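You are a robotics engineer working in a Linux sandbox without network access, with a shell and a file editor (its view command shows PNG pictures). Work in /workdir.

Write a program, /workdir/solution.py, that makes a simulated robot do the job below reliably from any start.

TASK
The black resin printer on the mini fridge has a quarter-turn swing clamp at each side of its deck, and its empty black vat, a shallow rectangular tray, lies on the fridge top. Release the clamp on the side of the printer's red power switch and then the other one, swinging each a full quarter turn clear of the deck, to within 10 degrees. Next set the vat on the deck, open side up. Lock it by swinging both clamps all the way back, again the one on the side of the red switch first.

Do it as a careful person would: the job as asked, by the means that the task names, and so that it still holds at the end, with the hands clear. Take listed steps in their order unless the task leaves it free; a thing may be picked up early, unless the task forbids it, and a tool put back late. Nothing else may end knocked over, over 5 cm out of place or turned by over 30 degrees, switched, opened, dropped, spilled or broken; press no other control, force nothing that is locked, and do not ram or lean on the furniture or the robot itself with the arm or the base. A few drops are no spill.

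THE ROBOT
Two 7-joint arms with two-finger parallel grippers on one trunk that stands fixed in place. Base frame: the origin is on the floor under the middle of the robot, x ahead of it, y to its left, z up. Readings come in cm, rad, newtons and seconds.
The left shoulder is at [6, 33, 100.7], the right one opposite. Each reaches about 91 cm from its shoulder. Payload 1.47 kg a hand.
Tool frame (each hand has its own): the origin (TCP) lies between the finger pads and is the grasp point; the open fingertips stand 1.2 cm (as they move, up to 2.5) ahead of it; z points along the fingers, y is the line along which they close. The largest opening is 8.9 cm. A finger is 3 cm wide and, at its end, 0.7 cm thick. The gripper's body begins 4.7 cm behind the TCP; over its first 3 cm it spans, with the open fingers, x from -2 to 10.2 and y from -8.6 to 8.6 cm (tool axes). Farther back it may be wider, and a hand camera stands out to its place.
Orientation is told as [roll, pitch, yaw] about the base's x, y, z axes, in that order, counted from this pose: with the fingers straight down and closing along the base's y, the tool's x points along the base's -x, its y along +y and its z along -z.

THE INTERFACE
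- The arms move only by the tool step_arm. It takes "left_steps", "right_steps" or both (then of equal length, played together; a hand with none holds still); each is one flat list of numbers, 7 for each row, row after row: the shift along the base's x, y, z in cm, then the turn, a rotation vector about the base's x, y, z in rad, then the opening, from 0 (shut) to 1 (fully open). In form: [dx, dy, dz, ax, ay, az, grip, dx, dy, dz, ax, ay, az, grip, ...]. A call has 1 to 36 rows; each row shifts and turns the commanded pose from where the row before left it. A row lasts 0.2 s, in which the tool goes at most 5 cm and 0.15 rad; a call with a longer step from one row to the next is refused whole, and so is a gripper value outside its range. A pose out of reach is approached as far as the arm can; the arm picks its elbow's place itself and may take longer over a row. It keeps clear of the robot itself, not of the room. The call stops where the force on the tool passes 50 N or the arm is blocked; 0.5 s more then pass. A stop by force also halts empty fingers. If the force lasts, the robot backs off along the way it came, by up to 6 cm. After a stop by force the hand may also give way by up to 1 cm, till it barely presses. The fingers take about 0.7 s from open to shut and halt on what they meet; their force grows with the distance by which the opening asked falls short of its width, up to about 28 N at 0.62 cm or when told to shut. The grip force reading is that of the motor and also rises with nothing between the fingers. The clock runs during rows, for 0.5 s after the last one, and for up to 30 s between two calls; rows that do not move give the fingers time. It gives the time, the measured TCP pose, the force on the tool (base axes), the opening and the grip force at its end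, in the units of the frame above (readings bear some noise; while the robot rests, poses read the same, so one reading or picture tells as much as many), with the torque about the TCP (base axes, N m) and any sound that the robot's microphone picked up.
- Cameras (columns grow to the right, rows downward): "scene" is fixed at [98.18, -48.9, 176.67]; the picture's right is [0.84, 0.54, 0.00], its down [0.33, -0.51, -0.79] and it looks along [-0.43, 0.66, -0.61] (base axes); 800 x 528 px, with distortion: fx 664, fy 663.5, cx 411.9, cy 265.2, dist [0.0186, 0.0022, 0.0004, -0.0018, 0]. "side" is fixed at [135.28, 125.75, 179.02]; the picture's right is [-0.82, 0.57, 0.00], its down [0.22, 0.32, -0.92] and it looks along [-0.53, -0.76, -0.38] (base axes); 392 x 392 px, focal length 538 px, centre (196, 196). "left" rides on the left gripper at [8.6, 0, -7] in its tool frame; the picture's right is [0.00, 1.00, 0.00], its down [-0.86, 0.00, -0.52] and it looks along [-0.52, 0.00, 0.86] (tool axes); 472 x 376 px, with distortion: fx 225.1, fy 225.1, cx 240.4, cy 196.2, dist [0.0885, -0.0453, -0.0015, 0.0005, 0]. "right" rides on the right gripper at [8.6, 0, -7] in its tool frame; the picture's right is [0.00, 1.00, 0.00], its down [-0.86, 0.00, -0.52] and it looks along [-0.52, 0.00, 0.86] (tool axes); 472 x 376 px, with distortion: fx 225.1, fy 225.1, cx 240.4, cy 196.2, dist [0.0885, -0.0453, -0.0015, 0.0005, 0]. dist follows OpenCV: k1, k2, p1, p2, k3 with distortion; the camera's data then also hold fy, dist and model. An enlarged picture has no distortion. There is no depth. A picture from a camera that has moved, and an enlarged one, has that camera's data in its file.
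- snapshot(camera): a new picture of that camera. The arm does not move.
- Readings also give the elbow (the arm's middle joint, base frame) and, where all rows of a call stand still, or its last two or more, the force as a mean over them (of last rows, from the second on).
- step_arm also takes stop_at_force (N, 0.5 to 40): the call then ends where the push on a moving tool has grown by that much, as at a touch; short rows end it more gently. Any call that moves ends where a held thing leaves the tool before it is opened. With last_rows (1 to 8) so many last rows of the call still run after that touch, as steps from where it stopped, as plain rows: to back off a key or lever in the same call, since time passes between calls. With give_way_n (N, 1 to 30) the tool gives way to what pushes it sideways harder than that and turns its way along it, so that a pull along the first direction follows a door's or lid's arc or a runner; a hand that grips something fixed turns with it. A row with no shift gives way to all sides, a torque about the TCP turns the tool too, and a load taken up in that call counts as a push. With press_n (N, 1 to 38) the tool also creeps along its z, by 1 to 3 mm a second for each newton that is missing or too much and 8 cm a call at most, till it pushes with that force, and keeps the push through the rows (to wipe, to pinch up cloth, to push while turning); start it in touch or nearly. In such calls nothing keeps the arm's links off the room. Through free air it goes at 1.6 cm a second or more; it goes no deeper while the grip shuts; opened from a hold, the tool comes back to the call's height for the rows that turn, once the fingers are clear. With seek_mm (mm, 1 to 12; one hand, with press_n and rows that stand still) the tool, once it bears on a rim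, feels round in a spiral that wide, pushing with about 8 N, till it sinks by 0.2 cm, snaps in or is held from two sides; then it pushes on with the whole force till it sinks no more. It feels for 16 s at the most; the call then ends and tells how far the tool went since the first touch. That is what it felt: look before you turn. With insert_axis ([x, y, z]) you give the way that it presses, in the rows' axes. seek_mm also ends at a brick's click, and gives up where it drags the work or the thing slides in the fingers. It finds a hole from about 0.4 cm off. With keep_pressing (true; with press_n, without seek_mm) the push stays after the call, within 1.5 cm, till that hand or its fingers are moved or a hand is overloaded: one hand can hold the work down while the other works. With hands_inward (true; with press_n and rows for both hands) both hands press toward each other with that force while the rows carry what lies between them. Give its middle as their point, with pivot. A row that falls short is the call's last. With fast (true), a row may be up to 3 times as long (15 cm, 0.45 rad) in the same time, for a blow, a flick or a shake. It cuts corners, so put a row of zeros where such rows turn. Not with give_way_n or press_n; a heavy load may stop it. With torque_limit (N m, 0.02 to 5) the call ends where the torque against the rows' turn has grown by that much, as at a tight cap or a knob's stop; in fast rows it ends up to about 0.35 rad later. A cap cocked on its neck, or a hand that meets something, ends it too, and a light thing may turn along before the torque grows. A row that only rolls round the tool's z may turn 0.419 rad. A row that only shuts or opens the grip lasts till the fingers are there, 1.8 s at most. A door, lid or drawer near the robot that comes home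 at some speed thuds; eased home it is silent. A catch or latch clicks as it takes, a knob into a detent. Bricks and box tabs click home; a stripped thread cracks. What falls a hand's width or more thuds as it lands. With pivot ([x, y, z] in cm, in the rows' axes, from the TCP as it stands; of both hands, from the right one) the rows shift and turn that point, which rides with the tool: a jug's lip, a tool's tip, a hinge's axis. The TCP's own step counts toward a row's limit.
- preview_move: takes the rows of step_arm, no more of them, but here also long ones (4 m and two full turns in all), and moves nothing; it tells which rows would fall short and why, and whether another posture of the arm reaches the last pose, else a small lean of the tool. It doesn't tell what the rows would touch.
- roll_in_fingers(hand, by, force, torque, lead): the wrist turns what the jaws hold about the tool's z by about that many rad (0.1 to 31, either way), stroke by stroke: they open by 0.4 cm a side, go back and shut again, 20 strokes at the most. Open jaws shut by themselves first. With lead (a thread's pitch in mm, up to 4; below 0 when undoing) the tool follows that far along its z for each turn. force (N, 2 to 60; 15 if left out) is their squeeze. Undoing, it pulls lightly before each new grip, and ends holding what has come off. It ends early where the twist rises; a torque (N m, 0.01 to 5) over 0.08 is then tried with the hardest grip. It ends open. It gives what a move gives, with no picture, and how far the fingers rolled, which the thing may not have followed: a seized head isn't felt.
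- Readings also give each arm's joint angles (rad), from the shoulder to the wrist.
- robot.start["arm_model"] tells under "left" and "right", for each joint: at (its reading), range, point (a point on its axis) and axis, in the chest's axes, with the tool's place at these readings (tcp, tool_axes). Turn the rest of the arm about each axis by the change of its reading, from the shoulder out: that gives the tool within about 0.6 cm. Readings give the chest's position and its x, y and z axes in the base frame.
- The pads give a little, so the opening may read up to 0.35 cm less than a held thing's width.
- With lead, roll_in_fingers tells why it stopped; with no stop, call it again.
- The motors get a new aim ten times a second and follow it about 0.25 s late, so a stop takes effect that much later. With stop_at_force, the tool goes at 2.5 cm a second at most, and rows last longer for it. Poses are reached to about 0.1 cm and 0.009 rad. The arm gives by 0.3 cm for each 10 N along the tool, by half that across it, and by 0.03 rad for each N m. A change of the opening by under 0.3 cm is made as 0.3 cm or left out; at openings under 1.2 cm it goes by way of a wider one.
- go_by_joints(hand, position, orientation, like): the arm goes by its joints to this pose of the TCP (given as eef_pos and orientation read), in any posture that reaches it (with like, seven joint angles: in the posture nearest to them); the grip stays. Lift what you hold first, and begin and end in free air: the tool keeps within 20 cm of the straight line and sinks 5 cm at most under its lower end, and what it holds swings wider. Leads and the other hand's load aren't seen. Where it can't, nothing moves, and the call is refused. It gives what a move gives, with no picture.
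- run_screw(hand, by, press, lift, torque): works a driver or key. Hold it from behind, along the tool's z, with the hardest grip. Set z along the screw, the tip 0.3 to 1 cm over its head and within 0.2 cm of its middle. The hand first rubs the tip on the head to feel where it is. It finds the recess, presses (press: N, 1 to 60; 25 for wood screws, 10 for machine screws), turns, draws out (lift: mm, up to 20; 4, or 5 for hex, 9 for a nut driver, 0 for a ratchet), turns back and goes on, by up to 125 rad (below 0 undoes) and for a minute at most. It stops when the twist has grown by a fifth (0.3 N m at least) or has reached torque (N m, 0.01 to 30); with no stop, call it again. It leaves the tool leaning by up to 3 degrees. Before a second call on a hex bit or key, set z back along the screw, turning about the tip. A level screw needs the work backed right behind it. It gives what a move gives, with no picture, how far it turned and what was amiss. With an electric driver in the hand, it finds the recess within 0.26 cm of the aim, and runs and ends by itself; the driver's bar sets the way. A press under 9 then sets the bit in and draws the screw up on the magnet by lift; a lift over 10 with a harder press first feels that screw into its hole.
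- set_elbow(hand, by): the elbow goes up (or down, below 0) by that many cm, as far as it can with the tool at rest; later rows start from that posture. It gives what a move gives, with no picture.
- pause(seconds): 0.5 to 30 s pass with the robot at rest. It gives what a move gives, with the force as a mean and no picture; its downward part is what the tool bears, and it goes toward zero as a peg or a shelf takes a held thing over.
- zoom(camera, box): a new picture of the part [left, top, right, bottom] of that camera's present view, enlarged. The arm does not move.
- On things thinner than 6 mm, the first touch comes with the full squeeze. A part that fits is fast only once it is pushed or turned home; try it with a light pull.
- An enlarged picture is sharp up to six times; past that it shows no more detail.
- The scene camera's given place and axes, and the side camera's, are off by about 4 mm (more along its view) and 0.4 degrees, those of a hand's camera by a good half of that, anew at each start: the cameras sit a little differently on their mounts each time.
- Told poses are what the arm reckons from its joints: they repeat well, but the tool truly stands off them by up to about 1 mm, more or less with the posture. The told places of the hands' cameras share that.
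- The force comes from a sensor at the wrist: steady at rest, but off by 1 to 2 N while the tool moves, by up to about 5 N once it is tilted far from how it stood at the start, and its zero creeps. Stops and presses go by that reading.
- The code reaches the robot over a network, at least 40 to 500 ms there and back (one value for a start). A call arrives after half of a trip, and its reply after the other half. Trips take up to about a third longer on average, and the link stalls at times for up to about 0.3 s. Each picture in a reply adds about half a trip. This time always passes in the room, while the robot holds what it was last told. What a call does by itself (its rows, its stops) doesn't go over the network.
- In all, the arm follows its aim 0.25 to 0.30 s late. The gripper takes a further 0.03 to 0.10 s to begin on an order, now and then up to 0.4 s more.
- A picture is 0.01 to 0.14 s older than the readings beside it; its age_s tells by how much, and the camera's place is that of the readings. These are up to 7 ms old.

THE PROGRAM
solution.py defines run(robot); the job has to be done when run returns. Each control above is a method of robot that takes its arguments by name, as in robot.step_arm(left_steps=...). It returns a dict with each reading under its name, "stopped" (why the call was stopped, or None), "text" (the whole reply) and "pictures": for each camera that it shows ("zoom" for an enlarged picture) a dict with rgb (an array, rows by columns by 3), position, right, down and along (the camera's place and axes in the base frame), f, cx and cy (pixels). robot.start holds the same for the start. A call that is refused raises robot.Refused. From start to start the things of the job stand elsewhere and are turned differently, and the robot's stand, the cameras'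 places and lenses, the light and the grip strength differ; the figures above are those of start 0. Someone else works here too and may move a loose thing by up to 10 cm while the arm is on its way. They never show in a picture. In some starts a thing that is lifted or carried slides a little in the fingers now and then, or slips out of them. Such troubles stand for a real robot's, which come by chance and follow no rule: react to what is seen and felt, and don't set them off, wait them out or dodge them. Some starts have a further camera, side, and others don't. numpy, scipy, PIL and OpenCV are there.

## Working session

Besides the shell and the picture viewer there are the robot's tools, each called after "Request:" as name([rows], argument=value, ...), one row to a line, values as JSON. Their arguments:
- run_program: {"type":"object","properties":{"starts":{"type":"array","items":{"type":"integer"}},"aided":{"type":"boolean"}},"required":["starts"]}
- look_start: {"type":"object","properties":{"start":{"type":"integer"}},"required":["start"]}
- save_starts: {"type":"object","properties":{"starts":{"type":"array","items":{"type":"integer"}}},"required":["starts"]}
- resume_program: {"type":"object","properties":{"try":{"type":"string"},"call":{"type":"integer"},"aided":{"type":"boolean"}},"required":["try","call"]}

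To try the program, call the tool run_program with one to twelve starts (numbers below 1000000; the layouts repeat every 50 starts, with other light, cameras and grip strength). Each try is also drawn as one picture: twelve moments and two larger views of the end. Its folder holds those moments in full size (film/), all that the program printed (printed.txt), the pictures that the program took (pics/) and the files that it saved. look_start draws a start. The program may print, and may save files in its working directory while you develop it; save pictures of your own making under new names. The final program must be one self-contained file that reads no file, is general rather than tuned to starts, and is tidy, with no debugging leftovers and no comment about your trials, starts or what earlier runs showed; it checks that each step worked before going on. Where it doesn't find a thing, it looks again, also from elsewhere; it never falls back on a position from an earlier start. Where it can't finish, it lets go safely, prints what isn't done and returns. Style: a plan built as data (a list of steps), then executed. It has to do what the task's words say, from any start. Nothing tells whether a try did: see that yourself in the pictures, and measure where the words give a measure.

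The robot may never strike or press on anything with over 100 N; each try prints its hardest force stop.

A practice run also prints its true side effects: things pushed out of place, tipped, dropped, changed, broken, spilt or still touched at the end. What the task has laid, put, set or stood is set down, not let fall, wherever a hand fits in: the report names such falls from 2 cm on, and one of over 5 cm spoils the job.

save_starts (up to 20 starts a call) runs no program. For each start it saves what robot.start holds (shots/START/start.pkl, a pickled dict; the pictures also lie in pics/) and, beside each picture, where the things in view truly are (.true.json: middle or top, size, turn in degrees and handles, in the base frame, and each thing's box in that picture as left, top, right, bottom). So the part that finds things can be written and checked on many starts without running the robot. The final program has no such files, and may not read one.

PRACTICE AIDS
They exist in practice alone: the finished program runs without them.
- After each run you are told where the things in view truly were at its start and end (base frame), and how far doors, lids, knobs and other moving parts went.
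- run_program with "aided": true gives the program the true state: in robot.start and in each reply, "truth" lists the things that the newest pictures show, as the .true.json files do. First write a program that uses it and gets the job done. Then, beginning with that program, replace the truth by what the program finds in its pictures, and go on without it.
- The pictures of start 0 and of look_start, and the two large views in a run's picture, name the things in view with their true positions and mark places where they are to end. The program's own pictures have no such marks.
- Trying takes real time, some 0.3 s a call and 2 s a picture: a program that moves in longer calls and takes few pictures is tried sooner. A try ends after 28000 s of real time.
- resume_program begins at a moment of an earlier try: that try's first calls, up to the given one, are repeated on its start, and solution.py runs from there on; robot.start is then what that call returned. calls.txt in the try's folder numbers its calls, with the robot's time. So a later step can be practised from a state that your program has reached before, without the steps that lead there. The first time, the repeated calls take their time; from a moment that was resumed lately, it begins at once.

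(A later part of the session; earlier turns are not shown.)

Request:
run_program(starts=[70,120,64,67,27,0], aided=true)

```text
start 70: the program ran to its end; ended at 329 s after 179 calls; force stops 0; side effects: none; picture: runs/034_start70/film.png
truly, at the start (base frame, cm): left vat clamp middle [64.4, 19.3, 110.8], turned to 0.0 degrees (shut 0.0, open 90.0); right vat clamp middle [65.5, 0.6, 110.8], turned to 0.0 degrees (shut 0.0, open 90.0); resin vat middle [45.3, 14.8, 91.5], turned -109.0 degrees; resin printer deck top [65.0, 9.9, 106.6], turned -86.0 degrees; spider figure middle [47.7, -31.2, 116.2], turned -87.0 degrees; wolf figure middle [48.2, -39.7, 116.7], turned -61.0 degrees; tree figure middle [58.5, -28.5, 118.6], turned -70.0 degrees; tower figure middle [59.0, -37.0, 118.4], turned -75.0 degrees; robot figure middle [49.2, -56.7, 117.0], turned -82.0 degrees; tower figure middle [59.6, -45.5, 118.4], turned -103.0 degrees; spider figure middle [58.9, -34.5, 140.2], turned -76.0 degrees; golem figure middle [47.7, -31.2, 94.0], turned -86.0 degrees; wolf figure middle [59.2, -22.5, 140.7], turned -116.0 degrees; dragon figure middle [48.2, -39.7, 94.5], turned -87.0 degrees; dragon figure middle [48.7, -48.2, 94.5], turned -87.0 degrees; resin printer plate knob middle [65.2, 10.0, 131.6], turned to 0.0 degrees (shut 0.0, open 120.0)
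truly, at the end (base frame, cm): left vat clamp middle [64.4, 19.3, 110.8], turned to 0.0 degrees (shut 0.0, open 90.0); right vat clamp middle [65.5, 0.6, 110.8], turned to 0.0 degrees (shut 0.0, open 90.0); resin vat middle [65.1, 9.9, 108.1], turned -87.0 degrees; resin printer deck top [65.0, 9.9, 106.6], turned -86.0 degrees; spider figure middle [47.7, -31.2, 116.2], turned -87.0 degrees; resin printer print key middle [56.0, 4.4, 101.0], slid to -0.0 (shut 0.0, open 0.3); wolf figure middle [48.2, -39.7, 116.7], turned -61.0 degrees; resin printer home key middle [56.0, 4.4, 97.5], slid to -0.0 (shut 0.0, open 0.3); resin printer tank clean key middle [56.0, 4.4, 94.0], slid to -0.0 (shut 0.0, open 0.3); resin printer build plate middle [66.7, 10.1, 127.0], slid to 0.23 (shut 0.0, open 17.6); tree figure middle [58.5, -28.5, 118.6], turned -70.0 degrees; resin printer plate knob middle [65.2, 10.0, 131.4], turned to 0.0 degrees (shut 0.0, open 120.0); resin printer middle [67.2, 10.1, 111.2], turned -86.0 degrees; tower figure middle [59.0, -37.0, 118.4], turned -75.0 degrees; resin printer power switch middle [55.3, 15.4, 94.1], turned to -12.0 degrees (shut -12.0, open 12.0); robot figure middle [49.2, -56.7, 117.0], turned -82.0 degrees
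truly, parts that move: left vat clamp turns from 0 (shut) to 90 (open) degrees: 0 at the start, 0 to 90 on the way, 0 at the end; right vat clamp turns from 0 (shut) to 90 (open) degrees: 0 at the start, 0 to 90 on the way, 0 at the end; resin printer plate knob turns from 0 (shut) to 120 (open) degrees: 0 at the start, 0 to 0 on the way, 0 at the end; resin printer build plate slides from 0 (shut) to 176 (open) mm: 0.9 at the start, 0.9 to 2.3 on the way, 2.3 at the end; resin printer print key slides from 0 (shut) to 3 (open) mm: -0 at the start, -0 to -0 on the way, -0 at the end; resin printer power switch turns from -12 (shut) to 12 (open) degrees: -12 at the start, -12 to -12 on the way, -12 at the end; resin printer home key slides from 0 (shut) to 3 (open) mm: -0 at the start, -0 to -0 on the way, -0 at the end; resin printer tank clean key slides from 0 (shut) to 3 (open) mm: -0 at the start, -0 to -0 on the way, -0 at the end
P 0.08,-0.01 cam -0.2,0.2,0.2 
S1 ('l', 5, 62) w2.42 90 w1.36 feel True 90 
S-1 ('l', -32, 7) w2.34 78 90 w1.36 feel True 90 
fridge -19.3,6.1 -23 c0.43 e 0,0,0 take True tip4 c0.56 <0,0,0 c0.37 h1.4> <0,0,0 c0.46 h1.4> <0,0,0 c0.48 h1.4> bring True [changed] <0,0,0 c0.45 h0.1> 
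deck -0.11,0.06,0 y0.1 t0.4 c0.51 e 0,0,0 
S1 ('l', 62, 5) 35 5 w2.42 C home 0 
S-1 ('l', 7, -32) 58 24 C 0 w2.42 home 0

start 120: the program ran to its end; ended at 388 s after 181 calls; force stops 0; side effects: none; picture: runs/034_start120/film.png
truly, at the start (base frame, cm): left vat clamp middle [64.4, 19.3, 110.8], turned to 0.0 degrees (shut 0.0, open 90.0); right vat clamp middle [65.5, 0.6, 110.8], turned to 0.0 degrees (shut 0.0, open 90.0); resin vat middle [45.3, 14.8, 91.5], turned -109.0 degrees; resin printer deck top [65.0, 9.9, 106.6], turned -86.0 degrees; spider figure middle [47.7, -31.2, 116.2], turned -87.0 degrees; wolf figure middle [48.2, -39.7, 116.7], turned -61.0 degrees; tree figure middle [58.5, -28.5, 118.6], turned -70.0 degrees; tower figure middle [59.0, -37.0, 118.4], turned -75.0 degrees; robot figure middle [49.2, -56.7, 117.0], turned -82.0 degrees; tower figure middle [59.6, -45.5, 118.4], turned -103.0 degrees; spider figure middle [58.9, -34.5, 140.2], turned -76.0 degrees; golem figure middle [47.7, -31.2, 94.0], turned -86.0 degrees; wolf figure middle [59.2, -22.5, 140.7], turned -116.0 degrees; dragon figure middle [48.2, -39.7, 94.5], turned -87.0 degrees; dragon figure middle [48.7, -48.2, 94.5], turned -87.0 degrees; resin printer plate knob middle [65.2, 10.0, 131.6], turned to 0.0 degrees (shut 0.0, open 120.0)
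truly, at the end (base frame, cm): left vat clamp middle [64.4, 19.3, 110.8], turned to 0.0 degrees (shut 0.0, open 90.0); right vat clamp middle [65.5, 0.6, 110.8], turned to 0.0 degrees (shut 0.0, open 90.0); resin vat middle [65.1, 9.9, 108.1], turned -87.0 degrees; resin printer deck top [65.0, 9.9, 106.6], turned -86.0 degrees; spider figure middle [47.7, -31.2, 116.2], turned -87.0 degrees; resin printer print key middle [56.0, 4.4, 101.0], slid to -0.0 (shut 0.0, open 0.3); wolf figure middle [48.2, -39.7, 116.7], turned -61.0 degrees; resin printer home key middle [56.0, 4.4, 97.5], slid to -0.0 (shut 0.0, open 0.3); resin printer tank clean key middle [56.0, 4.4, 94.0], slid to -0.0 (shut 0.0, open 0.3); wolf figure middle [48.7, -48.2, 116.7], turned -100.0 degrees; resin printer build plate middle [66.7, 10.1, 126.9], slid to 0.25 (shut 0.0, open 17.6); resin printer plate knob middle [65.2, 10.0, 131.4], turned to 0.0 degrees (shut 0.0, open 120.0); tree figure middle [58.5, -28.5, 118.6], turned -70.0 degrees; resin printer middle [67.2, 10.1, 111.2], turned -86.0 degrees; tower figure middle [59.0, -37.0, 118.4], turned -75.0 degrees; resin printer power switch middle [55.3, 15.4, 94.1], turned to -12.0 degrees (shut -12.0, open 12.0)
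truly, parts that move: left vat clamp turns from 0 (shut) to 90 (open) degrees: 0 at the start, 0 to 90 on the way, 0 at the end; right vat clamp turns from 0 (shut) to 90 (open) degrees: 0 at the start, 0 to 90 on the way, 0 at the end; resin printer plate knob turns from 0 (shut) to 120 (open) degrees: 0 at the start, 0 to 0 on the way, 0 at the end; resin printer build plate slides from 0 (shut) to 176 (open) mm: 0.9 at the start, 0.9 to 2.5 on the way, 2.5 at the end; resin printer print key slides from 0 (shut) to 3 (open) mm: -0 at the start, -0 to -0 on the way, -0 at the end; resin printer power switch turns from -12 (shut) to 12 (open) degrees: -12 at the start, -12 to -12 on the way, -12 at the end; resin printer home key slides from 0 (shut) to 3 (open) mm: -0 at the start, -0 to -0 on the way, -0 at the end; resin printer tank clean key slides from 0 (shut) to 3 (open) mm: -0 at the start, -0 to -0 on the way, -0 at the end
P 0.06,-0.07 cam 0.3,0.3,-0.5 
S1 ('l', 5, 62) w2.42 90 w1.36 feel True 90 
S-1 ('l', -32, 7) w2.38 78 90 w1.36 feel True 90 
fridge -19.3,6.1 -23 c0.52 e 0,0,0 take True tip4 c0.56 <0,0,0 c0.35 h1.4> <0,0,0 c0.42 h1.4> <0,0,0 c0.43 h1.4> bring True [changed] <0,0,0 c0.43 h-0.0> 
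deck -0.11,-0.04,-0.08 y-0.1 t0.5 c0.50 e 0.1,0,0.1 
S1 ('l', 47, -10) 44 11 w2.42 C home 0 
S-1 ('l', 7, -32) 58 24 C 0 w2.42 home 0

start 64: the program ran to its end; ended at 324 s after 171 calls; force stops 0; side effects: none; picture: runs/034_start64/film.png
truly, at the start (base frame, cm): left vat clamp middle [62.9, 22.3, 110.8], turned to 0.0 degrees (shut 0.0, open 90.0); right vat clamp middle [65.1, 3.6, 110.8], turned to 0.0 degrees (shut 0.0, open 90.0); resin vat middle [45.9, 5.3, 91.5], turned -63.0 degrees; resin printer deck top [64.0, 13.0, 106.6], turned -83.0 degrees; spider figure middle [49.0, -29.1, 116.2], turned -84.0 degrees; wolf figure middle [50.0, -37.5, 116.7], turned -57.0 degrees; wolf figure middle [51.0, -46.0, 116.7], turned -97.0 degrees; tree figure middle [59.7, -25.8, 118.6], turned -67.0 degrees; tower figure middle [60.7, -34.2, 118.4], turned -72.0 degrees; tower figure middle [61.7, -42.7, 118.4], turned -100.0 degrees; spider figure middle [60.4, -31.8, 140.2], turned -73.0 degrees; golem figure middle [49.0, -29.1, 94.0], turned -83.0 degrees; dragon figure middle [50.0, -37.5, 94.5], turned -84.0 degrees; wolf figure middle [60.0, -19.7, 140.7], turned -113.0 degrees; mushroom figure middle [62.7, -51.1, 117.5], turned -85.0 degrees; robot figure middle [53.0, -62.8, 117.0], turned -57.0 degrees
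truly, at the end (base frame, cm): left vat clamp middle [62.9, 22.3, 110.8], turned to 0.0 degrees (shut 0.0, open 90.0); right vat clamp middle [65.1, 3.6, 110.8], turned to 0.0 degrees (shut 0.0, open 90.0); resin vat middle [64.1, 12.9, 108.1], turned -83.0 degrees; resin printer deck top [64.0, 13.0, 106.6], turned -83.0 degrees; resin printer print key middle [55.3, 6.9, 101.0], slid to -0.0 (shut 0.0, open 0.3); spider figure middle [49.0, -29.1, 116.2], turned -84.0 degrees; wolf figure middle [50.0, -37.5, 116.7], turned -57.0 degrees; resin printer home key middle [55.3, 6.9, 97.5], slid to -0.0 (shut 0.0, open 0.3); resin printer tank clean key middle [55.3, 6.9, 94.0], slid to -0.0 (shut 0.0, open 0.3); wolf figure middle [51.0, -46.0, 116.7], turned -97.0 degrees; resin printer build plate middle [65.7, 13.2, 126.9], slid to 0.25 (shut 0.0, open 17.6); resin printer plate knob middle [64.2, 13.0, 131.4], turned to 0.0 degrees (shut 0.0, open 120.0); resin printer middle [66.2, 13.2, 111.2], turned -83.0 degrees; resin printer power switch middle [54.0, 17.8, 94.1], turned to -12.0 degrees (shut -12.0, open 12.0); tree figure middle [59.7, -25.8, 118.6], turned -67.0 degrees; tower figure middle [60.7, -34.2, 118.4], turned -72.0 degrees
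truly, parts that move: left vat clamp turns from 0 (shut) to 90 (open) degrees: 0 at the start, 0 to 90 on the way, 0 at the end; right vat clamp turns from 0 (shut) to 90 (open) degrees: 0 at the start, 0 to 90 on the way, 0 at the end; resin printer plate knob turns from 0 (shut) to 120 (open) degrees: 0 at the start, 0 to 0 on the way, 0 at the end; resin printer build plate slides from 0 (shut) to 176 (open) mm: 0.9 at the start, 0.9 to 2.5 on the way, 2.5 at the end; resin printer print key slides from 0 (shut) to 3 (open) mm: -0 at the start, -0 to -0 on the way, -0 at the end; resin printer power switch turns from -12 (shut) to 12 (open) degrees: -12 at the start, -12 to -12 on the way, -12 at the end; resin printer home key slides from 0 (shut) to 3 (open) mm: -0 at the start, -0 to -0 on the way, -0 at the end; resin printer tank clean key slides from 0 (shut) to 3 (open) mm: -0 at the start, -0 to -0 on the way, -0 at the end
P 0.24,0.17 cam -0.1,0.2,-0.2 
S1 ('l', 5, 62) w2.40 90 w1.36 feel True 90 
S-1 ('l', -32, 7) w2.36 8N 78 90 w1.36 feel True 89 
fridge -18.9,-5.5 20 c0.34 e 0.3,-0.1,0 take True tip4 c0.43 <0,0,0 c0.35 h1.4> <0,0,0 c0.39 h1.4> <0,0,0 c0.43 h1.4> bring True [changed] <0,0,0 c0.44 h0.2> 
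deck -0.17,-0.11,-0.06 y0.0 t0.9 c0.50 e 0.3,0.2,0.1 
S1 ('l', 47, -10) 44 11 w2.40 C home 0 
S-1 ('l', 7, -32) 59 24 4 w2.40 C home 0

start 67: the program ran to its end; ended at 352 s after 189 calls; force stops 0; side effects: none; picture: runs/034_start67/film.png
truly, at the start (base frame, cm): left vat clamp middle [61.1, 19.6, 110.8], turned to 0.0 degrees (shut 0.0, open 90.0); right vat clamp middle [62.8, 0.8, 110.8], turned to 0.0 degrees (shut 0.0, open 90.0); resin vat middle [42.1, 15.8, 91.5], turned 106.0 degrees; resin printer deck top [61.9, 10.2, 106.6], turned -85.0 degrees; spider figure middle [45.7, -31.4, 116.2], turned -85.0 degrees; wolf figure middle [46.5, -39.9, 116.7], turned -59.0 degrees; wolf figure middle [47.2, -48.3, 116.7], turned -99.0 degrees; tree figure middle [56.5, -28.4, 118.6], turned -69.0 degrees; tower figure middle [57.3, -36.9, 118.4], turned -73.0 degrees; tower figure middle [58.0, -45.4, 118.4], turned -102.0 degrees; robot figure middle [48.0, -56.8, 117.0], turned -80.0 degrees; spider figure middle [57.0, -34.4, 140.2], turned -75.0 degrees; wolf figure middle [57.0, -22.4, 140.7], turned -115.0 degrees; golem figure middle [45.7, -31.4, 94.0], turned -85.0 degrees; dragon figure middle [46.5, -39.9, 94.5], turned -85.0 degrees; dragon figure middle [47.2, -48.3, 94.5], turned -85.0 degrees
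truly, at the end (base frame, cm): left vat clamp middle [61.1, 19.6, 110.8], turned to 0.0 degrees (shut 0.0, open 90.0); right vat clamp middle [62.8, 0.8, 110.8], turned to 0.0 degrees (shut 0.0, open 90.0); resin vat middle [62.1, 10.1, 108.1], turned 95.0 degrees; resin printer deck top [61.9, 10.2, 106.6], turned -85.0 degrees; spider figure middle [45.7, -31.4, 116.2], turned -85.0 degrees; wolf figure middle [46.5, -39.9, 116.7], turned -59.0 degrees; resin printer print key middle [53.1, 4.4, 101.0], slid to -0.0 (shut 0.0, open 0.3); resin printer home key middle [53.1, 4.4, 97.5], slid to -0.0 (shut 0.0, open 0.3); wolf figure middle [47.2, -48.3, 116.7], turned -99.0 degrees; resin printer tank clean key middle [53.1, 4.4, 94.0], slid to -0.0 (shut 0.0, open 0.3); tree figure middle [56.5, -28.4, 118.6], turned -69.0 degrees; resin printer build plate middle [63.7, 10.3, 126.9], slid to 0.23 (shut 0.0, open 17.6); tower figure middle [57.3, -36.9, 118.4], turned -73.0 degrees; resin printer plate knob middle [62.1, 10.2, 131.4], turned to 0.0 degrees (shut 0.0, open 120.0); resin printer middle [64.1, 10.4, 111.2], turned -85.0 degrees; resin printer power switch middle [52.1, 15.3, 94.1], turned to -12.0 degrees (shut -12.0, open 12.0)
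truly, parts that move: left vat clamp turns from 0 (shut) to 90 (open) degrees: 0 at the start, 0 to 90 on the way, 0 at the end; right vat clamp turns from 0 (shut) to 90 (open) degrees: 0 at the start, 0 to 90 on the way, 0 at the end; resin printer plate knob turns from 0 (shut) to 120 (open) degrees: 0 at the start, 0 to 0 on the way, 0 at the end; resin printer build plate slides from 0 (shut) to 176 (open) mm: 0.9 at the start, 0.9 to 2.3 on the way, 2.3 at the end; resin printer print key slides from 0 (shut) to 3 (open) mm: -0 at the start, -0 to -0 on the way, -0 at the end; resin printer power switch turns from -12 (shut) to 12 (open) degrees: -12 at the start, -12 to -12 on the way, -12 at the end; resin printer home key slides from 0 (shut) to 3 (open) mm: -0 at the start, -0 to -0 on the way, -0 at the end; resin printer tank clean key slides from 0 (shut) to 3 (open) mm: -0 at the start, -0 to -0 on the way, -0 at the end
P -0.08,0.02 cam 0.2,0.3,0.1 
S1 ('l', 5, 62) w2.39 90 w1.37 feel True 90 
S-1 ('l', -32, 7) w2.36 77 90 w1.37 feel True 90 
fridge -19.3,7.4 11 c0.37 e 0,0,0 take True tip4 c0.41 <0,0,0 c0.44 h1.4> <0,-0.3,0 c0.45 h1.1> <0,-0.3,0 c0.48 h1.4> bring True [changed] <0,-0.3,0 c0.50 h0.4> 
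deck -0.05,0.08,0.05 y0.2 t0.4 c0.48 e 0,-0.1,0 
S1 ('l', 47, -10) 45 11 w2.39 C home 0 
S-1 ('l', 7, -32) 58 24 C 0 w2.39 home 0

start 27: the program ran to its end; ended at 323 s after 172 calls; force stops 0; side effects: none; picture: runs/034_start27/film.png
truly, at the start (base frame, cm): left vat clamp middle [65.9, 14.9, 110.8], turned to 0.0 degrees (shut 0.0, open 90.0); right vat clamp middle [66.9, -3.9, 110.8], turned to 0.0 degrees (shut 0.0, open 90.0); resin vat middle [48.2, -0.3, 91.5], turned 92.0 degrees; resin printer deck top [66.4, 5.5, 106.6], turned -87.0 degrees; spider figure middle [48.8, -35.5, 116.2], turned -87.0 degrees; wolf figure middle [49.2, -44.0, 116.7], turned -61.0 degrees; wolf figure middle [49.7, -52.5, 116.7], turned -101.0 degrees; tree figure middle [59.6, -32.9, 118.6], turned -71.0 degrees; tower figure middle [60.1, -41.4, 118.4], turned -75.0 degrees; spider figure middle [60.0, -38.9, 140.2], turned -77.0 degrees; tower figure middle [60.5, -49.9, 118.4], turned -104.0 degrees; wolf figure middle [60.3, -26.9, 140.7], turned -117.0 degrees; golem figure middle [48.8, -35.5, 94.0], turned -87.0 degrees; robot figure middle [50.1, -61.0, 117.0], turned -82.0 degrees; dragon figure middle [49.2, -44.0, 94.5], turned -87.0 degrees; resin printer plate knob middle [66.6, 5.5, 131.6], turned to 0.0 degrees (shut 0.0, open 120.0)
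truly, at the end (base frame, cm): left vat clamp middle [65.9, 14.9, 110.8], turned to 0.0 degrees (shut 0.0, open 90.0); right vat clamp middle [66.9, -3.9, 110.8], turned to 0.0 degrees (shut 0.0, open 90.0); resin vat middle [66.5, 5.4, 108.1], turned 93.0 degrees; resin printer deck top [66.4, 5.5, 106.6], turned -87.0 degrees; resin printer print key middle [57.4, 0.0, 101.0], slid to -0.0 (shut 0.0, open 0.3); spider figure middle [48.8, -35.5, 116.2], turned -87.0 degrees; resin printer home key middle [57.4, 0.0, 97.5], slid to -0.0 (shut 0.0, open 0.3); wolf figure middle [49.2, -44.0, 116.7], turned -61.0 degrees; resin printer tank clean key middle [57.4, 0.0, 94.0], slid to -0.0 (shut 0.0, open 0.3); resin printer build plate middle [68.2, 5.6, 126.9], slid to 0.23 (shut 0.0, open 17.6); resin printer plate knob middle [66.6, 5.5, 131.4], turned to 0.0 degrees (shut 0.0, open 120.0); wolf figure middle [49.7, -52.5, 116.7], turned -101.0 degrees; resin printer middle [68.6, 5.6, 111.2], turned -87.0 degrees; tree figure middle [59.6, -32.9, 118.6], turned -71.0 degrees; tower figure middle [60.1, -41.4, 118.4], turned -75.0 degrees; spider figure middle [60.0, -38.9, 140.2], turned -77.0 degrees
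truly, parts that move: left vat clamp turns from 0 (shut) to 90 (open) degrees: 0 at the start, 0 to 90 on the way, 0 at the end; right vat clamp turns from 0 (shut) to 90 (open) degrees: 0 at the start, 0 to 90 on the way, 0 at the end; resin printer plate knob turns from 0 (shut) to 120 (open) degrees: 0 at the start, 0 to 0 on the way, 0 at the end; resin printer build plate slides from 0 (shut) to 176 (open) mm: 0.9 at the start, 0.9 to 2.3 on the way, 2.3 at the end; resin printer print key slides from 0 (shut) to 3 (open) mm: -0 at the start, -0 to -0 on the way, -0 at the end; resin printer power switch turns from -12 (shut) to 12 (open) degrees: -12 at the start, -12 to -12 on the way, -12 at the end; resin printer home key slides from 0 (shut) to 3 (open) mm: -0 at the start, -0 to -0 on the way, -0 at the end; resin printer tank clean key slides from 0 (shut) to 3 (open) mm: -0 at the start, -0 to -0 on the way, -0 at the end
P 0.01,0 cam 0.1,0.4,-0.2 
S1 ('l', 5, 62) w2.40 90 w1.35 feel True 90 
S-1 ('l', -32, 7) w2.37 77 90 w1.35 feel True 90 
fridge -18.9,-4.7 -0 c0.46 e 0.4,-0.1,0 take True tip4 c0.41 <0,0,0 c0.34 h1.4> <0,0,0 c0.39 h1.4> <0,0,0 c0.42 h1.4> bring True [changed] <0,0,0 c0.43 h0.0> 
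deck -0.08,0.09,-0.09 y-0.2 t0.5 c0.36 e 0,0,0.1 
S1 ('l', 62, 5) 36 C 0 w2.40 home 0 
S-1 ('l', 7, -32) 58 23 3 w2.40 C home 0

start 0: the program ran to its end; ended at 302 s after 170 calls; force stops 0; side effects: none; picture: runs/034_start0/film.png
truly, at the start (base frame, cm): left vat clamp middle [74.8, 16.3, 110.8], turned to 0.0 degrees (shut 0.0, open 90.0); right vat clamp middle [74.4, -2.5, 110.8], turned to 0.0 degrees (shut 0.0, open 90.0); resin vat middle [56.3, 12.7, 91.5], turned -75.0 degrees; resin printer deck top [74.6, 6.9, 106.6], turned -91.0 degrees; spider figure middle [54.0, -32.7, 116.2], turned -92.0 degrees; wolf figure middle [53.8, -41.2, 116.7], turned -65.0 degrees; robot figure middle [53.4, -58.2, 117.0], turned -86.0 degrees; tower figure middle [64.6, -47.9, 118.4], turned -108.0 degrees; golem figure middle [54.0, -32.7, 94.0], turned -91.0 degrees; spider figure middle [64.9, -36.9, 140.2], turned -81.0 degrees; dragon figure middle [53.8, -41.2, 94.5], turned -92.0 degrees; wolf figure middle [66.1, -25.0, 140.7], turned -121.0 degrees; dragon figure middle [53.6, -49.7, 94.5], turned -91.0 degrees; resin printer power switch middle [65.4, 13.1, 94.1], turned to -12.0 degrees (shut -12.0, open 12.0); resin printer plate knob middle [74.8, 6.9, 131.6], turned to 0.0 degrees (shut 0.0, open 120.0); resin printer build plate middle [76.4, 6.8, 127.1], slid to 0.09 (shut 0.0, open 17.6)
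truly, at the end (base frame, cm): left vat clamp middle [74.8, 16.3, 110.8], turned to 0.0 degrees (shut 0.0, open 90.0); right vat clamp middle [74.4, -2.5, 110.8], turned to 0.0 degrees (shut 0.0, open 90.0); resin vat middle [74.7, 6.8, 108.1], turned -91.0 degrees; resin printer deck top [74.6, 6.9, 106.6], turned -91.0 degrees; resin printer print key middle [65.2, 2.1, 101.0], slid to -0.0 (shut 0.0, open 0.3); resin printer home key middle [65.2, 2.1, 97.5], slid to -0.0 (shut 0.0, open 0.3); spider figure middle [54.0, -32.7, 116.2], turned -92.0 degrees; resin printer tank clean key middle [65.2, 2.1, 94.0], slid to -0.0 (shut 0.0, open 0.3); wolf figure middle [53.8, -41.2, 116.7], turned -65.0 degrees; resin printer build plate middle [76.4, 6.8, 127.0], slid to 0.23 (shut 0.0, open 17.6); resin printer plate knob middle [74.8, 6.9, 131.4], turned to 0.0 degrees (shut 0.0, open 120.0); resin printer middle [76.8, 6.8, 111.2], turned -91.0 degrees; resin printer power switch middle [65.4, 13.1, 94.1], turned to -12.0 degrees (shut -12.0, open 12.0); robot figure middle [53.4, -58.2, 117.0], turned -86.0 degrees; wolf figure middle [66.1, -25.0, 140.7], turned -121.0 degrees; spider figure middle [65.0, -30.9, 93.8], turned -83.0 degrees
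truly, parts that move: left vat clamp turns from 0 (shut) to 90 (open) degrees: 0 at the start, 0 to 90 on the way, 0 at the end; right vat clamp turns from 0 (shut) to 90 (open) degrees: 0 at the start, 0 to 90 on the way, 0 at the end; resin printer power switch turns from -12 (shut) to 12 (open) degrees: -12 at the start, -12 to -12 on the way, -12 at the end; resin printer plate knob turns from 0 (shut) to 120 (open) degrees: 0 at the start, 0 to 0 on the way, 0 at the end; resin printer build plate slides from 0 (shut) to 176 (open) mm: 0.9 at the start, 0.9 to 2.3 on the way, 2.3 at the end; resin printer print key slides from 0 (shut) to 3 (open) mm: -0 at the start, -0 to -0 on the way, -0 at the end; resin printer home key slides from 0 (shut) to 3 (open) mm: -0 at the start, -0 to -0 on the way, -0 at the end; resin printer tank clean key slides from 0 (shut) to 3 (open) mm: -0 at the start, -0 to -0 on the way, -0 at the end
P -0.08,-0.04 cam 0.1,0.1,0.4 
S1 ('l', 5, 62) w2.39 90 w1.37 feel True 90 
S-1 ('l', -32, 7) w2.36 79 90 w1.37 feel True 89 
fridge -18.5,5.5 16 c0.43 e 0,-0.1,0 take True tip4 c0.46 <0,0,0 c0.31 h1.4> <0,0,0 c0.33 h1.4> <0,0,0 c0.35 h1.4> bring True [changed] <0,0,0 c0.32 h0.0> 
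deck -0.19,0.04,0.07 y-0.1 t0.7 c0.46 e 0,-0.2,-0.1 
S1 ('l', 62, 5) 26 C 0 w2.39 home 0 
S-1 ('l', 7, -32) 58 24 11 w2.39 C home 0
```

```bash
cd /workdir && ls && ls src dev && wc -l src/*.py && cat dev/build.sh && cat src/a_head.py src/b_motion.py
```

```text
dev
pics
runs
shots
solution.py
src
start0
dev:
a.png
b.png
base.py
build.sh
clear.py
dbg.py
e1.py
e2.py
e3.py
e4.py
fake.py
fault.py
fitctl.py
hop2.py
hopan.py
hopdbg.py
job1.py
job2.py
kin.py
lg.py
lib.py
m2.py
m_left_0.png
m_left_12.png
m_right_0.png
m_right_12.png
m_scene_0.png
m_scene_12.png
meas1.py
mont.py
plan1.py
plan2.py
plan3.py
plan4.py
plantest.py
r1.txt
r2.txt
route.py
short.py
show.py
t1.py
t2.py
t3.py
t4.py
t5.py
t6.py
t7.py
t8.py
t9.py
tab.py
tab2.py
u1.py
u2.py
u3.py
u4.py
u5.py
u6.py
u7.py
u8.py
v.py
wrap.py
x1.py
x2.py
x3.py
x4.py
xr.py

src:
a_head.py
b_motion.py
c_view.py
d_job.py
  141 src/a_head.py
  284 src/b_motion.py
  201 src/c_view.py
  482 src/d_job.py
 1108 total
cd /workdir; cat src/a_head.py src/b_motion.py src/c_view.py src/d_job.py "$@" > solution.py; python3 -c "exec(open('solution.py').read())"
"""Release the resin printer's two swing clamps, set the vat on the deck and lock the clamps again.

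Lengths are in cm, angles in degrees (joint angles in rad), and poses are 4 x 4 matrices.
Printer frame: origin in the middle of the deck's screen, x toward the column, y to the left, z up.
Vat frame: origin in the middle of its underside, y along its length, z up.
"""
from contextlib import suppress

import cv2
import numpy as np
from scipy.ndimage import gaussian_filter, map_coordinates
from scipy.optimize import least_squares
from scipy.sparse.csgraph import dijkstra
from scipy.spatial.transform import Rotation

# The printer and the vat.
SCREEN = (4.07, 6.57)            # half sizes
DECK_HEIGHT = 106.6              # about, above the floor
PANEL = -9.5                     # the front with the controls
CLAMP_OFFSET = 9.6               # from the middle of the deck to a clamp's pivot
GUIDE_HEIGHT = 0.5               # of the rails around the vat's seat
KNOB_WIDTH = 1.36
TONGUE = (1.7, 0.5)              # its reach from the pivot and its half width
VAT = (5.7, 8.6, 3.0)            # half width, half length, height
VAT_WALL, VAT_FLOOR = 0.8, 0.33
FRIDGE_TOP = -16.6               # the level of the printer's feet
LEFT, RIGHT = 1, -1
LOCKED, RELEASED = 0.0, 90.0

# Boxes that the arms keep out of, as lowest and highest corners in the printer frame.
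SOLID = np.array([
    [[-9.8, -11.5, -17], [13, 11.5, 0.2]],           # the printer's body
    [[-31, -23, -110], [20, 26, FRIDGE_TOP]],        # the fridge
    [[-25.2, -130, -110], [2, -23.3, 32.6]],         # the shelf beside it
    [[15, -130, -110], [60, 130, 35]],               # what stands behind it
])
SUPERSTRUCTURE = np.array([[[-5.7, -10.4, 0], [13, 10.4, 6]], [[-4.2, -6.8, 0], [13, 6.8, 27]]])
FRIDGE_LOAD = np.array([[[-31, -23, -17], [0, 26, -13]]])

# The robot's trunk and the space that its arms stay in, in the base frame.
TRUNK = np.array([[[-4, -4, 0], [4, 4, 200]], [[-16, -46, 0], [16, 46, 74]]])
WORKSPACE = np.array([[-25, -78, 76], [110, 78, 185]])

# The hand as balls (x, y, z, radius) in the tool frame; the last two are its wrist.
HAND_BALLS = np.array([
    [0, 4.5, -0.5, 2.5], [0, -4.5, -0.5, 2.5], [0, 0, 0, 2.5], [0, 5.5, -5, 3], [0, -5.5, -5, 3],
    [0, 2.3, -8.5, 3.8], [0, -2.3, -8.5, 3.8], [0, 2, -13.5, 4.4], [0, -2, -13.5, 4.4],
    [-3.3, 0, -10.2, 3.3], [9.3, 0, -8.5, 2.6], [5, 0, -12, 3.3], [0, 0, -19, 4.2], [0, 0, -24.7, 4.6]])
JOINT_WINDOW = np.array([[-2.9, 2.9], [-1.85, 1.9], [-2.9, 2.9], [0.68, 2.9], [-2.9, 2.9], [-1.35, 2.35],
                         [-2.9, 2.9]])
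FULL_OPENING = 8.9
FINGERS_DOWN = np.diag([-1.0, 1, -1, 1])

# Ways for the hand's camera to look at a place, in order of choice: distance, pitch and azimuth.
DECK_VIEWS = [[(38, 45, -45), (34, 48, -35)], [(30, 55, -80), (30, 52, -65)],
              [(26, 50, 10), (26, 45, 0), (26, 52, -10), (30, 45, -20)]]
FRIDGE_VIEWS = [[(36, 62, -50), (36, 62, -70)], [(42, 60, -85), (42, 55, -65)]]
VAT_VIEWS = [[(28, 70, -95), (30, 70, -80), (32, 60, -70), (38, 52, -85)],
             [(30, 62, -55), (32, 55, -75), (40, 50, -65)]]
SEAT_VIEWS = [[(30, 52, -75), (30, 50, -60)], [(26, 52, -10), (30, 45, -25)]]
ZOOM = (100, 84, 380, 308)

# Arcs through which a hand can turn at each clamp, in order of choice; angles grow toward release.
CLAMP_ARCS = {
    LEFT: [("left", 5, 62), ("left", -10, 47), ("left", 18, 75), ("left", 30, 70)],
    RIGHT: [(name, -32, end) for end in (7, -3, -9) for name in ("left", "right")],
}
AJAR = 4.2                       # an opening that clears a clamp or the vat's wall
CARRY_TIP, CARRY_HEIGHT = 12, 1.4
CLEAR_EDGE = 0.28                # the least edge match of a wall that counts as seen


class Unfinished(Exception):
    """A step of the job could not be done."""


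# ---------------------------------------------------------------- poses

def shift(x=0.0, y=0.0, z=0.0):
    pose = np.eye(4)
    pose[:3, 3] = x, y, z
    return pose


def turn(axes, angles):
    pose = np.eye(4)
    pose[:3, :3] = Rotation.from_euler(axes, angles, degrees=True).as_matrix()
    return pose


def nudge(change):
    """The pose for a shift (cm) and a rotation vector (rad), or the poses for many."""
    pose = np.tile(np.eye(4), change.shape[:-1] + (1, 1))
    pose[..., :3, 3], pose[..., :3, :3] = change[..., :3], Rotation.from_rotvec(change[..., 3:6]).as_matrix()
    return pose


def place(pose, points):
    return np.asarray(points, float) @ pose[:3, :3].T + pose[:3, 3]


def invert(pose):
    return np.linalg.inv(pose)


def heading(pose):
    return np.degrees(np.arctan2(pose[1, 0], pose[0, 0]))


def half_turned(angle):
    """The angle give or take half turns, as near to zero as it gets."""
    return (angle + 90) % 180 - 90


def tilt(pose):
    return np.degrees(np.arccos(np.clip(pose[2, 2], -1, 1)))


def step_between(a, b):
    """The shift and the rotation vector, in base axes, that lead from pose a to pose b."""
    return np.r_[b[:3, 3] - a[:3, 3], Rotation.from_matrix(b[:3, :3] @ a[:3, :3].T).as_rotvec()]


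def subdivide(poses, stride, swing):
    """The straight way through the poses, in steps of at most stride cm and swing rad."""
    way = [poses[0]]
    for a, b in zip(poses, poses[1:]):
        step = step_between(a, b)
        count = int(np.ceil(max(np.linalg.norm(step[:3]) / stride, np.linalg.norm(step[3:]) / swing, 1)))
        for part in np.arange(1, count + 1) / count:
            pose = nudge(step * part) @ a
            pose[:3, 3] = a[:3, 3] + step[:3] * part
            way.append(pose)
    return way


def pointing(lean, azimuth):
    """The tool with its camera on top and its fingers leaning from straight down toward the azimuth."""
    return turn("z", azimuth) @ turn("y", -lean) @ turn("z", 180) @ FINGERS_DOWN


# ---------------------------------------------------------------- arms

def box_gaps(points, boxes):
    """Each point's distance from the nearest box; below zero inside one."""
    out = np.maximum(boxes[:, 0] - points[..., None, :], points[..., None, :] - boxes[:, 1])
    return (np.linalg.norm(np.maximum(out, 0), axis=-1) + np.minimum(out.max(-1), 0)).min(-1)


def ball_gaps(centres, radii, other_centres, other_radii):
    apart = np.linalg.norm(centres[:, :, None] - other_centres[:, None], axis=-1)
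    return (apart - radii[:, None] - other_radii).min((1, 2))


class Chain:
    """The kinematics of one arm, for many postures at once."""

    def __init__(self, start, name):
        model = start["arm_model"][name]
        chest = shift(*start["chest position"])
        chest[:3, :3] = np.transpose(start["chest axes"])
        self.zero = np.array(model["at"])
        self.points = place(chest, model["point"])
        self.axes = np.array(model["axis"]) @ chest[:3, :3].T
        self.axes /= np.linalg.norm(self.axes, axis=1, keepdims=True)
        self.cross = np.cross(np.eye(3), self.axes[:, None])
        tool = shift(*model["tcp"])
        tool[:3, :3] = Rotation.from_matrix(np.transpose(model["tool_axes"])).as_matrix()
        self.tool = chest @ tool

    def forward(self, postures):
        """The tool poses, and a point on each joint's axis and that axis."""
        link = np.tile(np.eye(4), (len(postures), 1, 1))
        points, axes = np.empty((2, len(postures), 7, 3))
        for joint, angle in enumerate((postures - self.zero).T[:, :, None, None]):
            axes[:, joint] = link[:, :3, :3] @ self.axes[joint]
            points[:, joint] = link[:, :3, :3] @ self.points[joint] + link[:, :3, 3]
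            cross = self.cross[joint]
            link[:, :3, :3] = link[:, :3, :3] @ (np.eye(3) + np.sin(angle) * cross
                                                 + (1 - np.cos(angle)) * (cross @ cross))
            link[:, :3, 3] = points[:, joint] - link[:, :3, :3] @ self.points[joint]
        return link @ self.tool, points, axes

    def effects(self, postures):
        """The tool poses, and what each joint does to the tool; 30 cm weigh as much as one rad."""
        tools, points, axes = self.forward(postures)
        return tools, np.concatenate([np.cross(axes, tools[:, None, :3, 3] - points) / 30, axes], axis=2)

    def agility(self, postures):
        """Goes to zero where the arm is stretched out or otherwise singular."""
        return np.linalg.svd(self.effects(postures)[1], compute_uv=False)[:, -1]

    def approach(self, postures, pose, damping):
        """One least-motion step toward the pose, and how far off the postures were."""
        tools, effect = self.effects(postures)
        twist = Rotation.from_matrix(pose[:3, :3] @ tools[:, :3, :3].transpose(0, 2, 1)).as_rotvec()
        error = np.c_[(pose[:3, 3] - tools[:, :3, 3]) / 30, twist]
        gram = effect.transpose(0, 2, 1) @ effect + damping * np.eye(6)
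        step = (effect @ np.linalg.solve(gram, error[..., None]))[..., 0]
        step /= np.maximum(1, np.abs(step).max(1, keepdims=True) / 0.4)
        return postures + step, np.abs(error).max(1)

    def solutions(self, pose, seeds):
        postures = seeds
        for _ in range(40):
            postures, miss = self.approach(np.clip(postures, *JOINT_WINDOW.T), pose, 1e-3)
        return postures[miss < 1e-3]

    def balls(self, postures):
        """Centres and radii of balls that cover the arm and, last, the hand."""
        tools, points, axes = self.forward(postures)
        shoulder, elbow, wrist = points[:, 1], points[:, 3], points[:, 4]
        crook = wrist + axes[:, 4] * ((elbow - wrist) * axes[:, 4]).sum(1, keepdims=True)
        links = [(shoulder - [0, 0, 22], shoulder, 3, 6.5), (shoulder, elbow, 5, 6.5),
                 (elbow - 6 * axes[:, 3], elbow + 6 * axes[:, 3], 2, 5.5), (crook, wrist, 8, 5.5),
                 (wrist - 5 * axes[:, 5], wrist + 5 * axes[:, 5], 2, 4.5)]
        centres = [np.linspace(a, b, count, axis=1) for a, b, count, _ in links]
        centres.append(HAND_BALLS[:, :3] @ tools[:, :3, :3].transpose(0, 2, 1) + tools[:, None, :3, 3])
        radii = [np.full(count, radius) for _, _, count, radius in links] + [HAND_BALLS[:, 3]]
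        return np.concatenate(centres, axis=1), np.concatenate(radii)


class Planner:
    """Finds postures and ways for one arm that keep it off the room, the printer and the robot."""

    MARGIN = 2.5

    def __init__(self, chain, printer, other_arm, chance):
        self.chain, self.to_printer, self.other_arm, self.chance = chain, invert(printer), other_arm, chance

    def room(self, postures, at_work):
        """The least gap for each posture. A hand at work may come close to the printer and the vat."""
        centres, radii = self.chain.balls(postures)
        hand = len(radii) - len(HAND_BALLS)
        local = place(self.to_printer, centres)
        solid = box_gaps(local, SOLID) - radii
        loose = box_gaps(local, np.r_[SUPERSTRUCTURE, FRIDGE_LOAD]) - radii
        if at_work:
            solid[:, hand:-2] += self.MARGIN
            loose[:, hand:-2] = np.inf
        trunk = box_gaps(centres[:, 3:], TRUNK) - radii[3:]
        bounds = np.minimum(centres - WORKSPACE[0], WORKSPACE[1] - centres).min(2) - radii
        return np.min([solid.min(1), loose.min(1), trunk.min(1), bounds[:, 3:].min(1),
                       ball_gaps(centres, radii, *self.other_arm),
                       ball_gaps(centres[:, hand - 3:], radii[hand - 3:], centres[:, :7], radii[:7])], axis=0)

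    @staticmethod
    def slack(postures):
        return np.minimum(postures - JOINT_WINDOW[:, 0], JOINT_WINDOW[:, 1] - postures).min(1)

    def rehearse(self, postures, poses):
        """What it costs to follow the poses from each posture, as the arm would; infinite where it fails."""
        least, ample, weights = np.array([[self.MARGIN, 0, 0.1], [8, 0.35, 0.22], [0.6, 10, 12]])
        alive = np.arange(len(postures))
        effort, reserve = np.zeros(len(alive)), np.tile(ample, (len(alive), 1))
        for pose in subdivide(poses, 3.0, 0.08):
            if not len(alive):
                break
            before = postures
            for _ in range(3):
                postures, miss = self.chain.approach(postures, pose, 1e-4)
            jump = np.abs(postures - before).max(1)
            effort[alive] += 4 * jump ** 2
            reserve[alive] = np.minimum(reserve[alive], np.c_[self.room(postures, at_work=True),
                                                              self.slack(postures), self.chain.agility(postures)])
            fine = (miss < 3e-3) & (jump < 0.4) & (reserve[alive] > least).all(1)
            alive, postures = alive[fine], postures[fine]
        cost = np.full(len(effort), np.inf)
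        cost[alive] = (effort + (ample - reserve) @ weights)[alive]
        return cost

    def best_posture(self, now, poses):
        """The posture at the first pose from which the rest is best followed, and its cost."""
        seeds = np.r_[[now], now + self.chance.normal(0, 0.8, (60, 7)),
                      self.chance.uniform(*JOINT_WINDOW.T, (240, 7))]
        postures = self.chain.solutions(poses[0], seeds)
        if len(postures):
            postures = postures[self.room(postures, at_work=False) > self.MARGIN]
        if not len(postures):
            return None, np.inf
        cost = self.rehearse(postures, poses) + 0.35 * np.linalg.norm(postures - now, axis=1)
        return postures[cost.argmin()], cost.min()

    def way(self, now, goal, shunned):
        """Postures that lead to the goal by straight moves of the joints, or None."""
        ends = np.array([now, goal])
        needed = self.room(ends, at_work=False) - 0.5

        def free(a, b, clearance):
            postures = np.linspace(a, b, int(np.abs(b - a).max() / 0.05) + 2)
            from_ends = np.linalg.norm(postures[:, None] - ends, axis=2)
            if any(np.linalg.norm(postures - bad, axis=1).min() < 0.3 for bad in shunned):
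                return False
            return (self.room(postures, at_work=False) > np.minimum((needed + 3 * from_ends).min(1), clearance)).all()

        for spread, clearance in ((0.4, 6), (0.8, 6), (1.5, 6), (0.4, 4.5), (0.8, 4.5), (0.6, 3.5), (1.2, 3.5)):
            parts = self.chance.choice([0, 0.25, 0.5, 0.75, 1], (300, 1))
            nodes = np.clip(now + parts * (goal - now) + self.chance.normal(0, spread, (300, 7)), *JOINT_WINDOW.T)
            nodes = np.r_[ends, nodes[self.room(nodes, at_work=False) > clearance + 2][:120]]
            lengths = np.linalg.norm(nodes[:, None] - nodes, axis=2) + 0.2
            checked = set()
            for _ in range(400):
                distances, previous = dijkstra(lengths, indices=1, return_predecessors=True)
                if np.isinf(distances[0]):
                    break
                route = [0]
                while route[-1] != 1:
                    route.append(previous[route[-1]])
                for a, b in zip(route, route[1:]):
                    if (a, b) not in checked and not free(nodes[a], nodes[b], clearance):
                        lengths[a, b] = lengths[b, a] = np.inf
                        break
                    checked.add((a, b))
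                else:
                    return nodes[route]
        return None


class Link:
    """The robot together with its newest readings and the number of clicks that it has heard."""

    def __init__(self, robot):
        self.robot, self.readings, self.clicks = robot, dict(robot.start), 0

    def call(self, control, **arguments):
        reply = getattr(self.robot, control)(**arguments)
        self.readings.update(reply)
        self.clicks += "click" in reply["text"]
        return reply


class Hand:
    """One arm with its gripper; it remembers the pose that it was last told."""

    def __init__(self, link, name):
        self.link, self.name = link, name
        self.chain = Chain(link.readings, name)
        self.home = self.posture
        self.aim = self.pose
        self.opening = min(self.width, FULL_OPENING)
        self.mount = invert(self.pose) @ View(link.readings["pictures"][name]).pose
        self.camera_error = np.zeros(6)

    def read(self, what):
        return np.array(self.link.readings[f"{self.name}_{what}"])

    @property
    def posture(self):
        return self.read("joint angles")

    @property
    def width(self):
        return float(self.read("gripper_width"))

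    @property
    def pose(self):
        return shift(*self.read("eef_pos")) @ turn("xyz", np.degrees(self.read("orientation"))) @ FINGERS_DOWN

    @property
    def at_home(self):
        return np.abs(self.pose - self.chain.forward(self.home[None])[0][0])[:3, 3].max() < 1.5

    def rows(self, poses, stride):
        way = subdivide([self.aim] + list(poses), stride, 0.1)
        return [np.r_[step_between(a, b), self.opening / FULL_OPENING] for a, b in zip(way, way[1:])]

    def move(self, poses, stride=3.0, settle=2, **options):
        """Go straight through the poses; tells whether the tool got there without a stop."""
        rows = self.rows(poses, stride) + self.rows([self.aim], stride) * settle
        for first in range(0, len(rows), 36):
            steps = {f"{self.name}_steps": np.ravel(rows[first:first + 36]).tolist()}
            reply = self.link.call("step_arm", **steps, **options)
            if reply["stopped"] or "out of reach" in reply["text"]:
                self.aim = self.pose
                return False
        self.aim = poses[-1]
        return True

    def grip(self, opening):
        self.opening = opening
        self.move([self.aim])
        return self.width

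    def hop(self, posture):
        """Go by the joints to the tool pose of that posture; the elbow may settle elsewhere."""
        pose = self.chain.forward(posture[None])[0][0]
        angles = Rotation.from_matrix((pose @ FINGERS_DOWN)[:3, :3]).as_euler("xyz")
        try:
            reply = self.link.call("go_by_joints", hand=self.name, position=pose[:3, 3].tolist(),
                                   orientation=angles.tolist(), like=posture.tolist())
        except self.link.robot.Refused:
            return False
        self.aim = self.pose if reply["stopped"] else pose
        return not reply["stopped"]

    def travel(self, goal, planner):
        """Go to the posture in short hops, planning anew after one that goes astray."""
        shunned = []
        for _ in range(6):
            way = planner.way(self.posture, goal, shunned)
            if way is None:
                return False
            *hops, last = [hop for a, b in zip(way, way[1:])
                           for hop in np.linspace(a, b, int(np.abs(b - a).max() / 0.5) + 2)[1:]]
            for hop in hops:
                if not self.hop(hop) or np.abs(self.posture - hop).max() > 0.6:
                    shunned.append(hop)
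                    break
            else:
                return self.hop(last)
        return False

    def looking(self, target, distance, pitch, azimuth):
        """The tool pose from which the hand's camera looks at the target."""
        camera = shift(*target) @ turn("z", azimuth) @ turn("y", 90 + pitch) @ turn("z", -90) @ shift(z=-distance)
        return camera @ invert(self.mount)

    def picture(self, box=None):
        if box is None:
            picture = self.link.call("snapshot", camera=self.name)["pictures"][self.name]
        else:
            picture = self.link.call("zoom", camera=self.name, box=[int(side) for side in box])["pictures"]["zoom"]
        return View(picture, self.camera_error)
```

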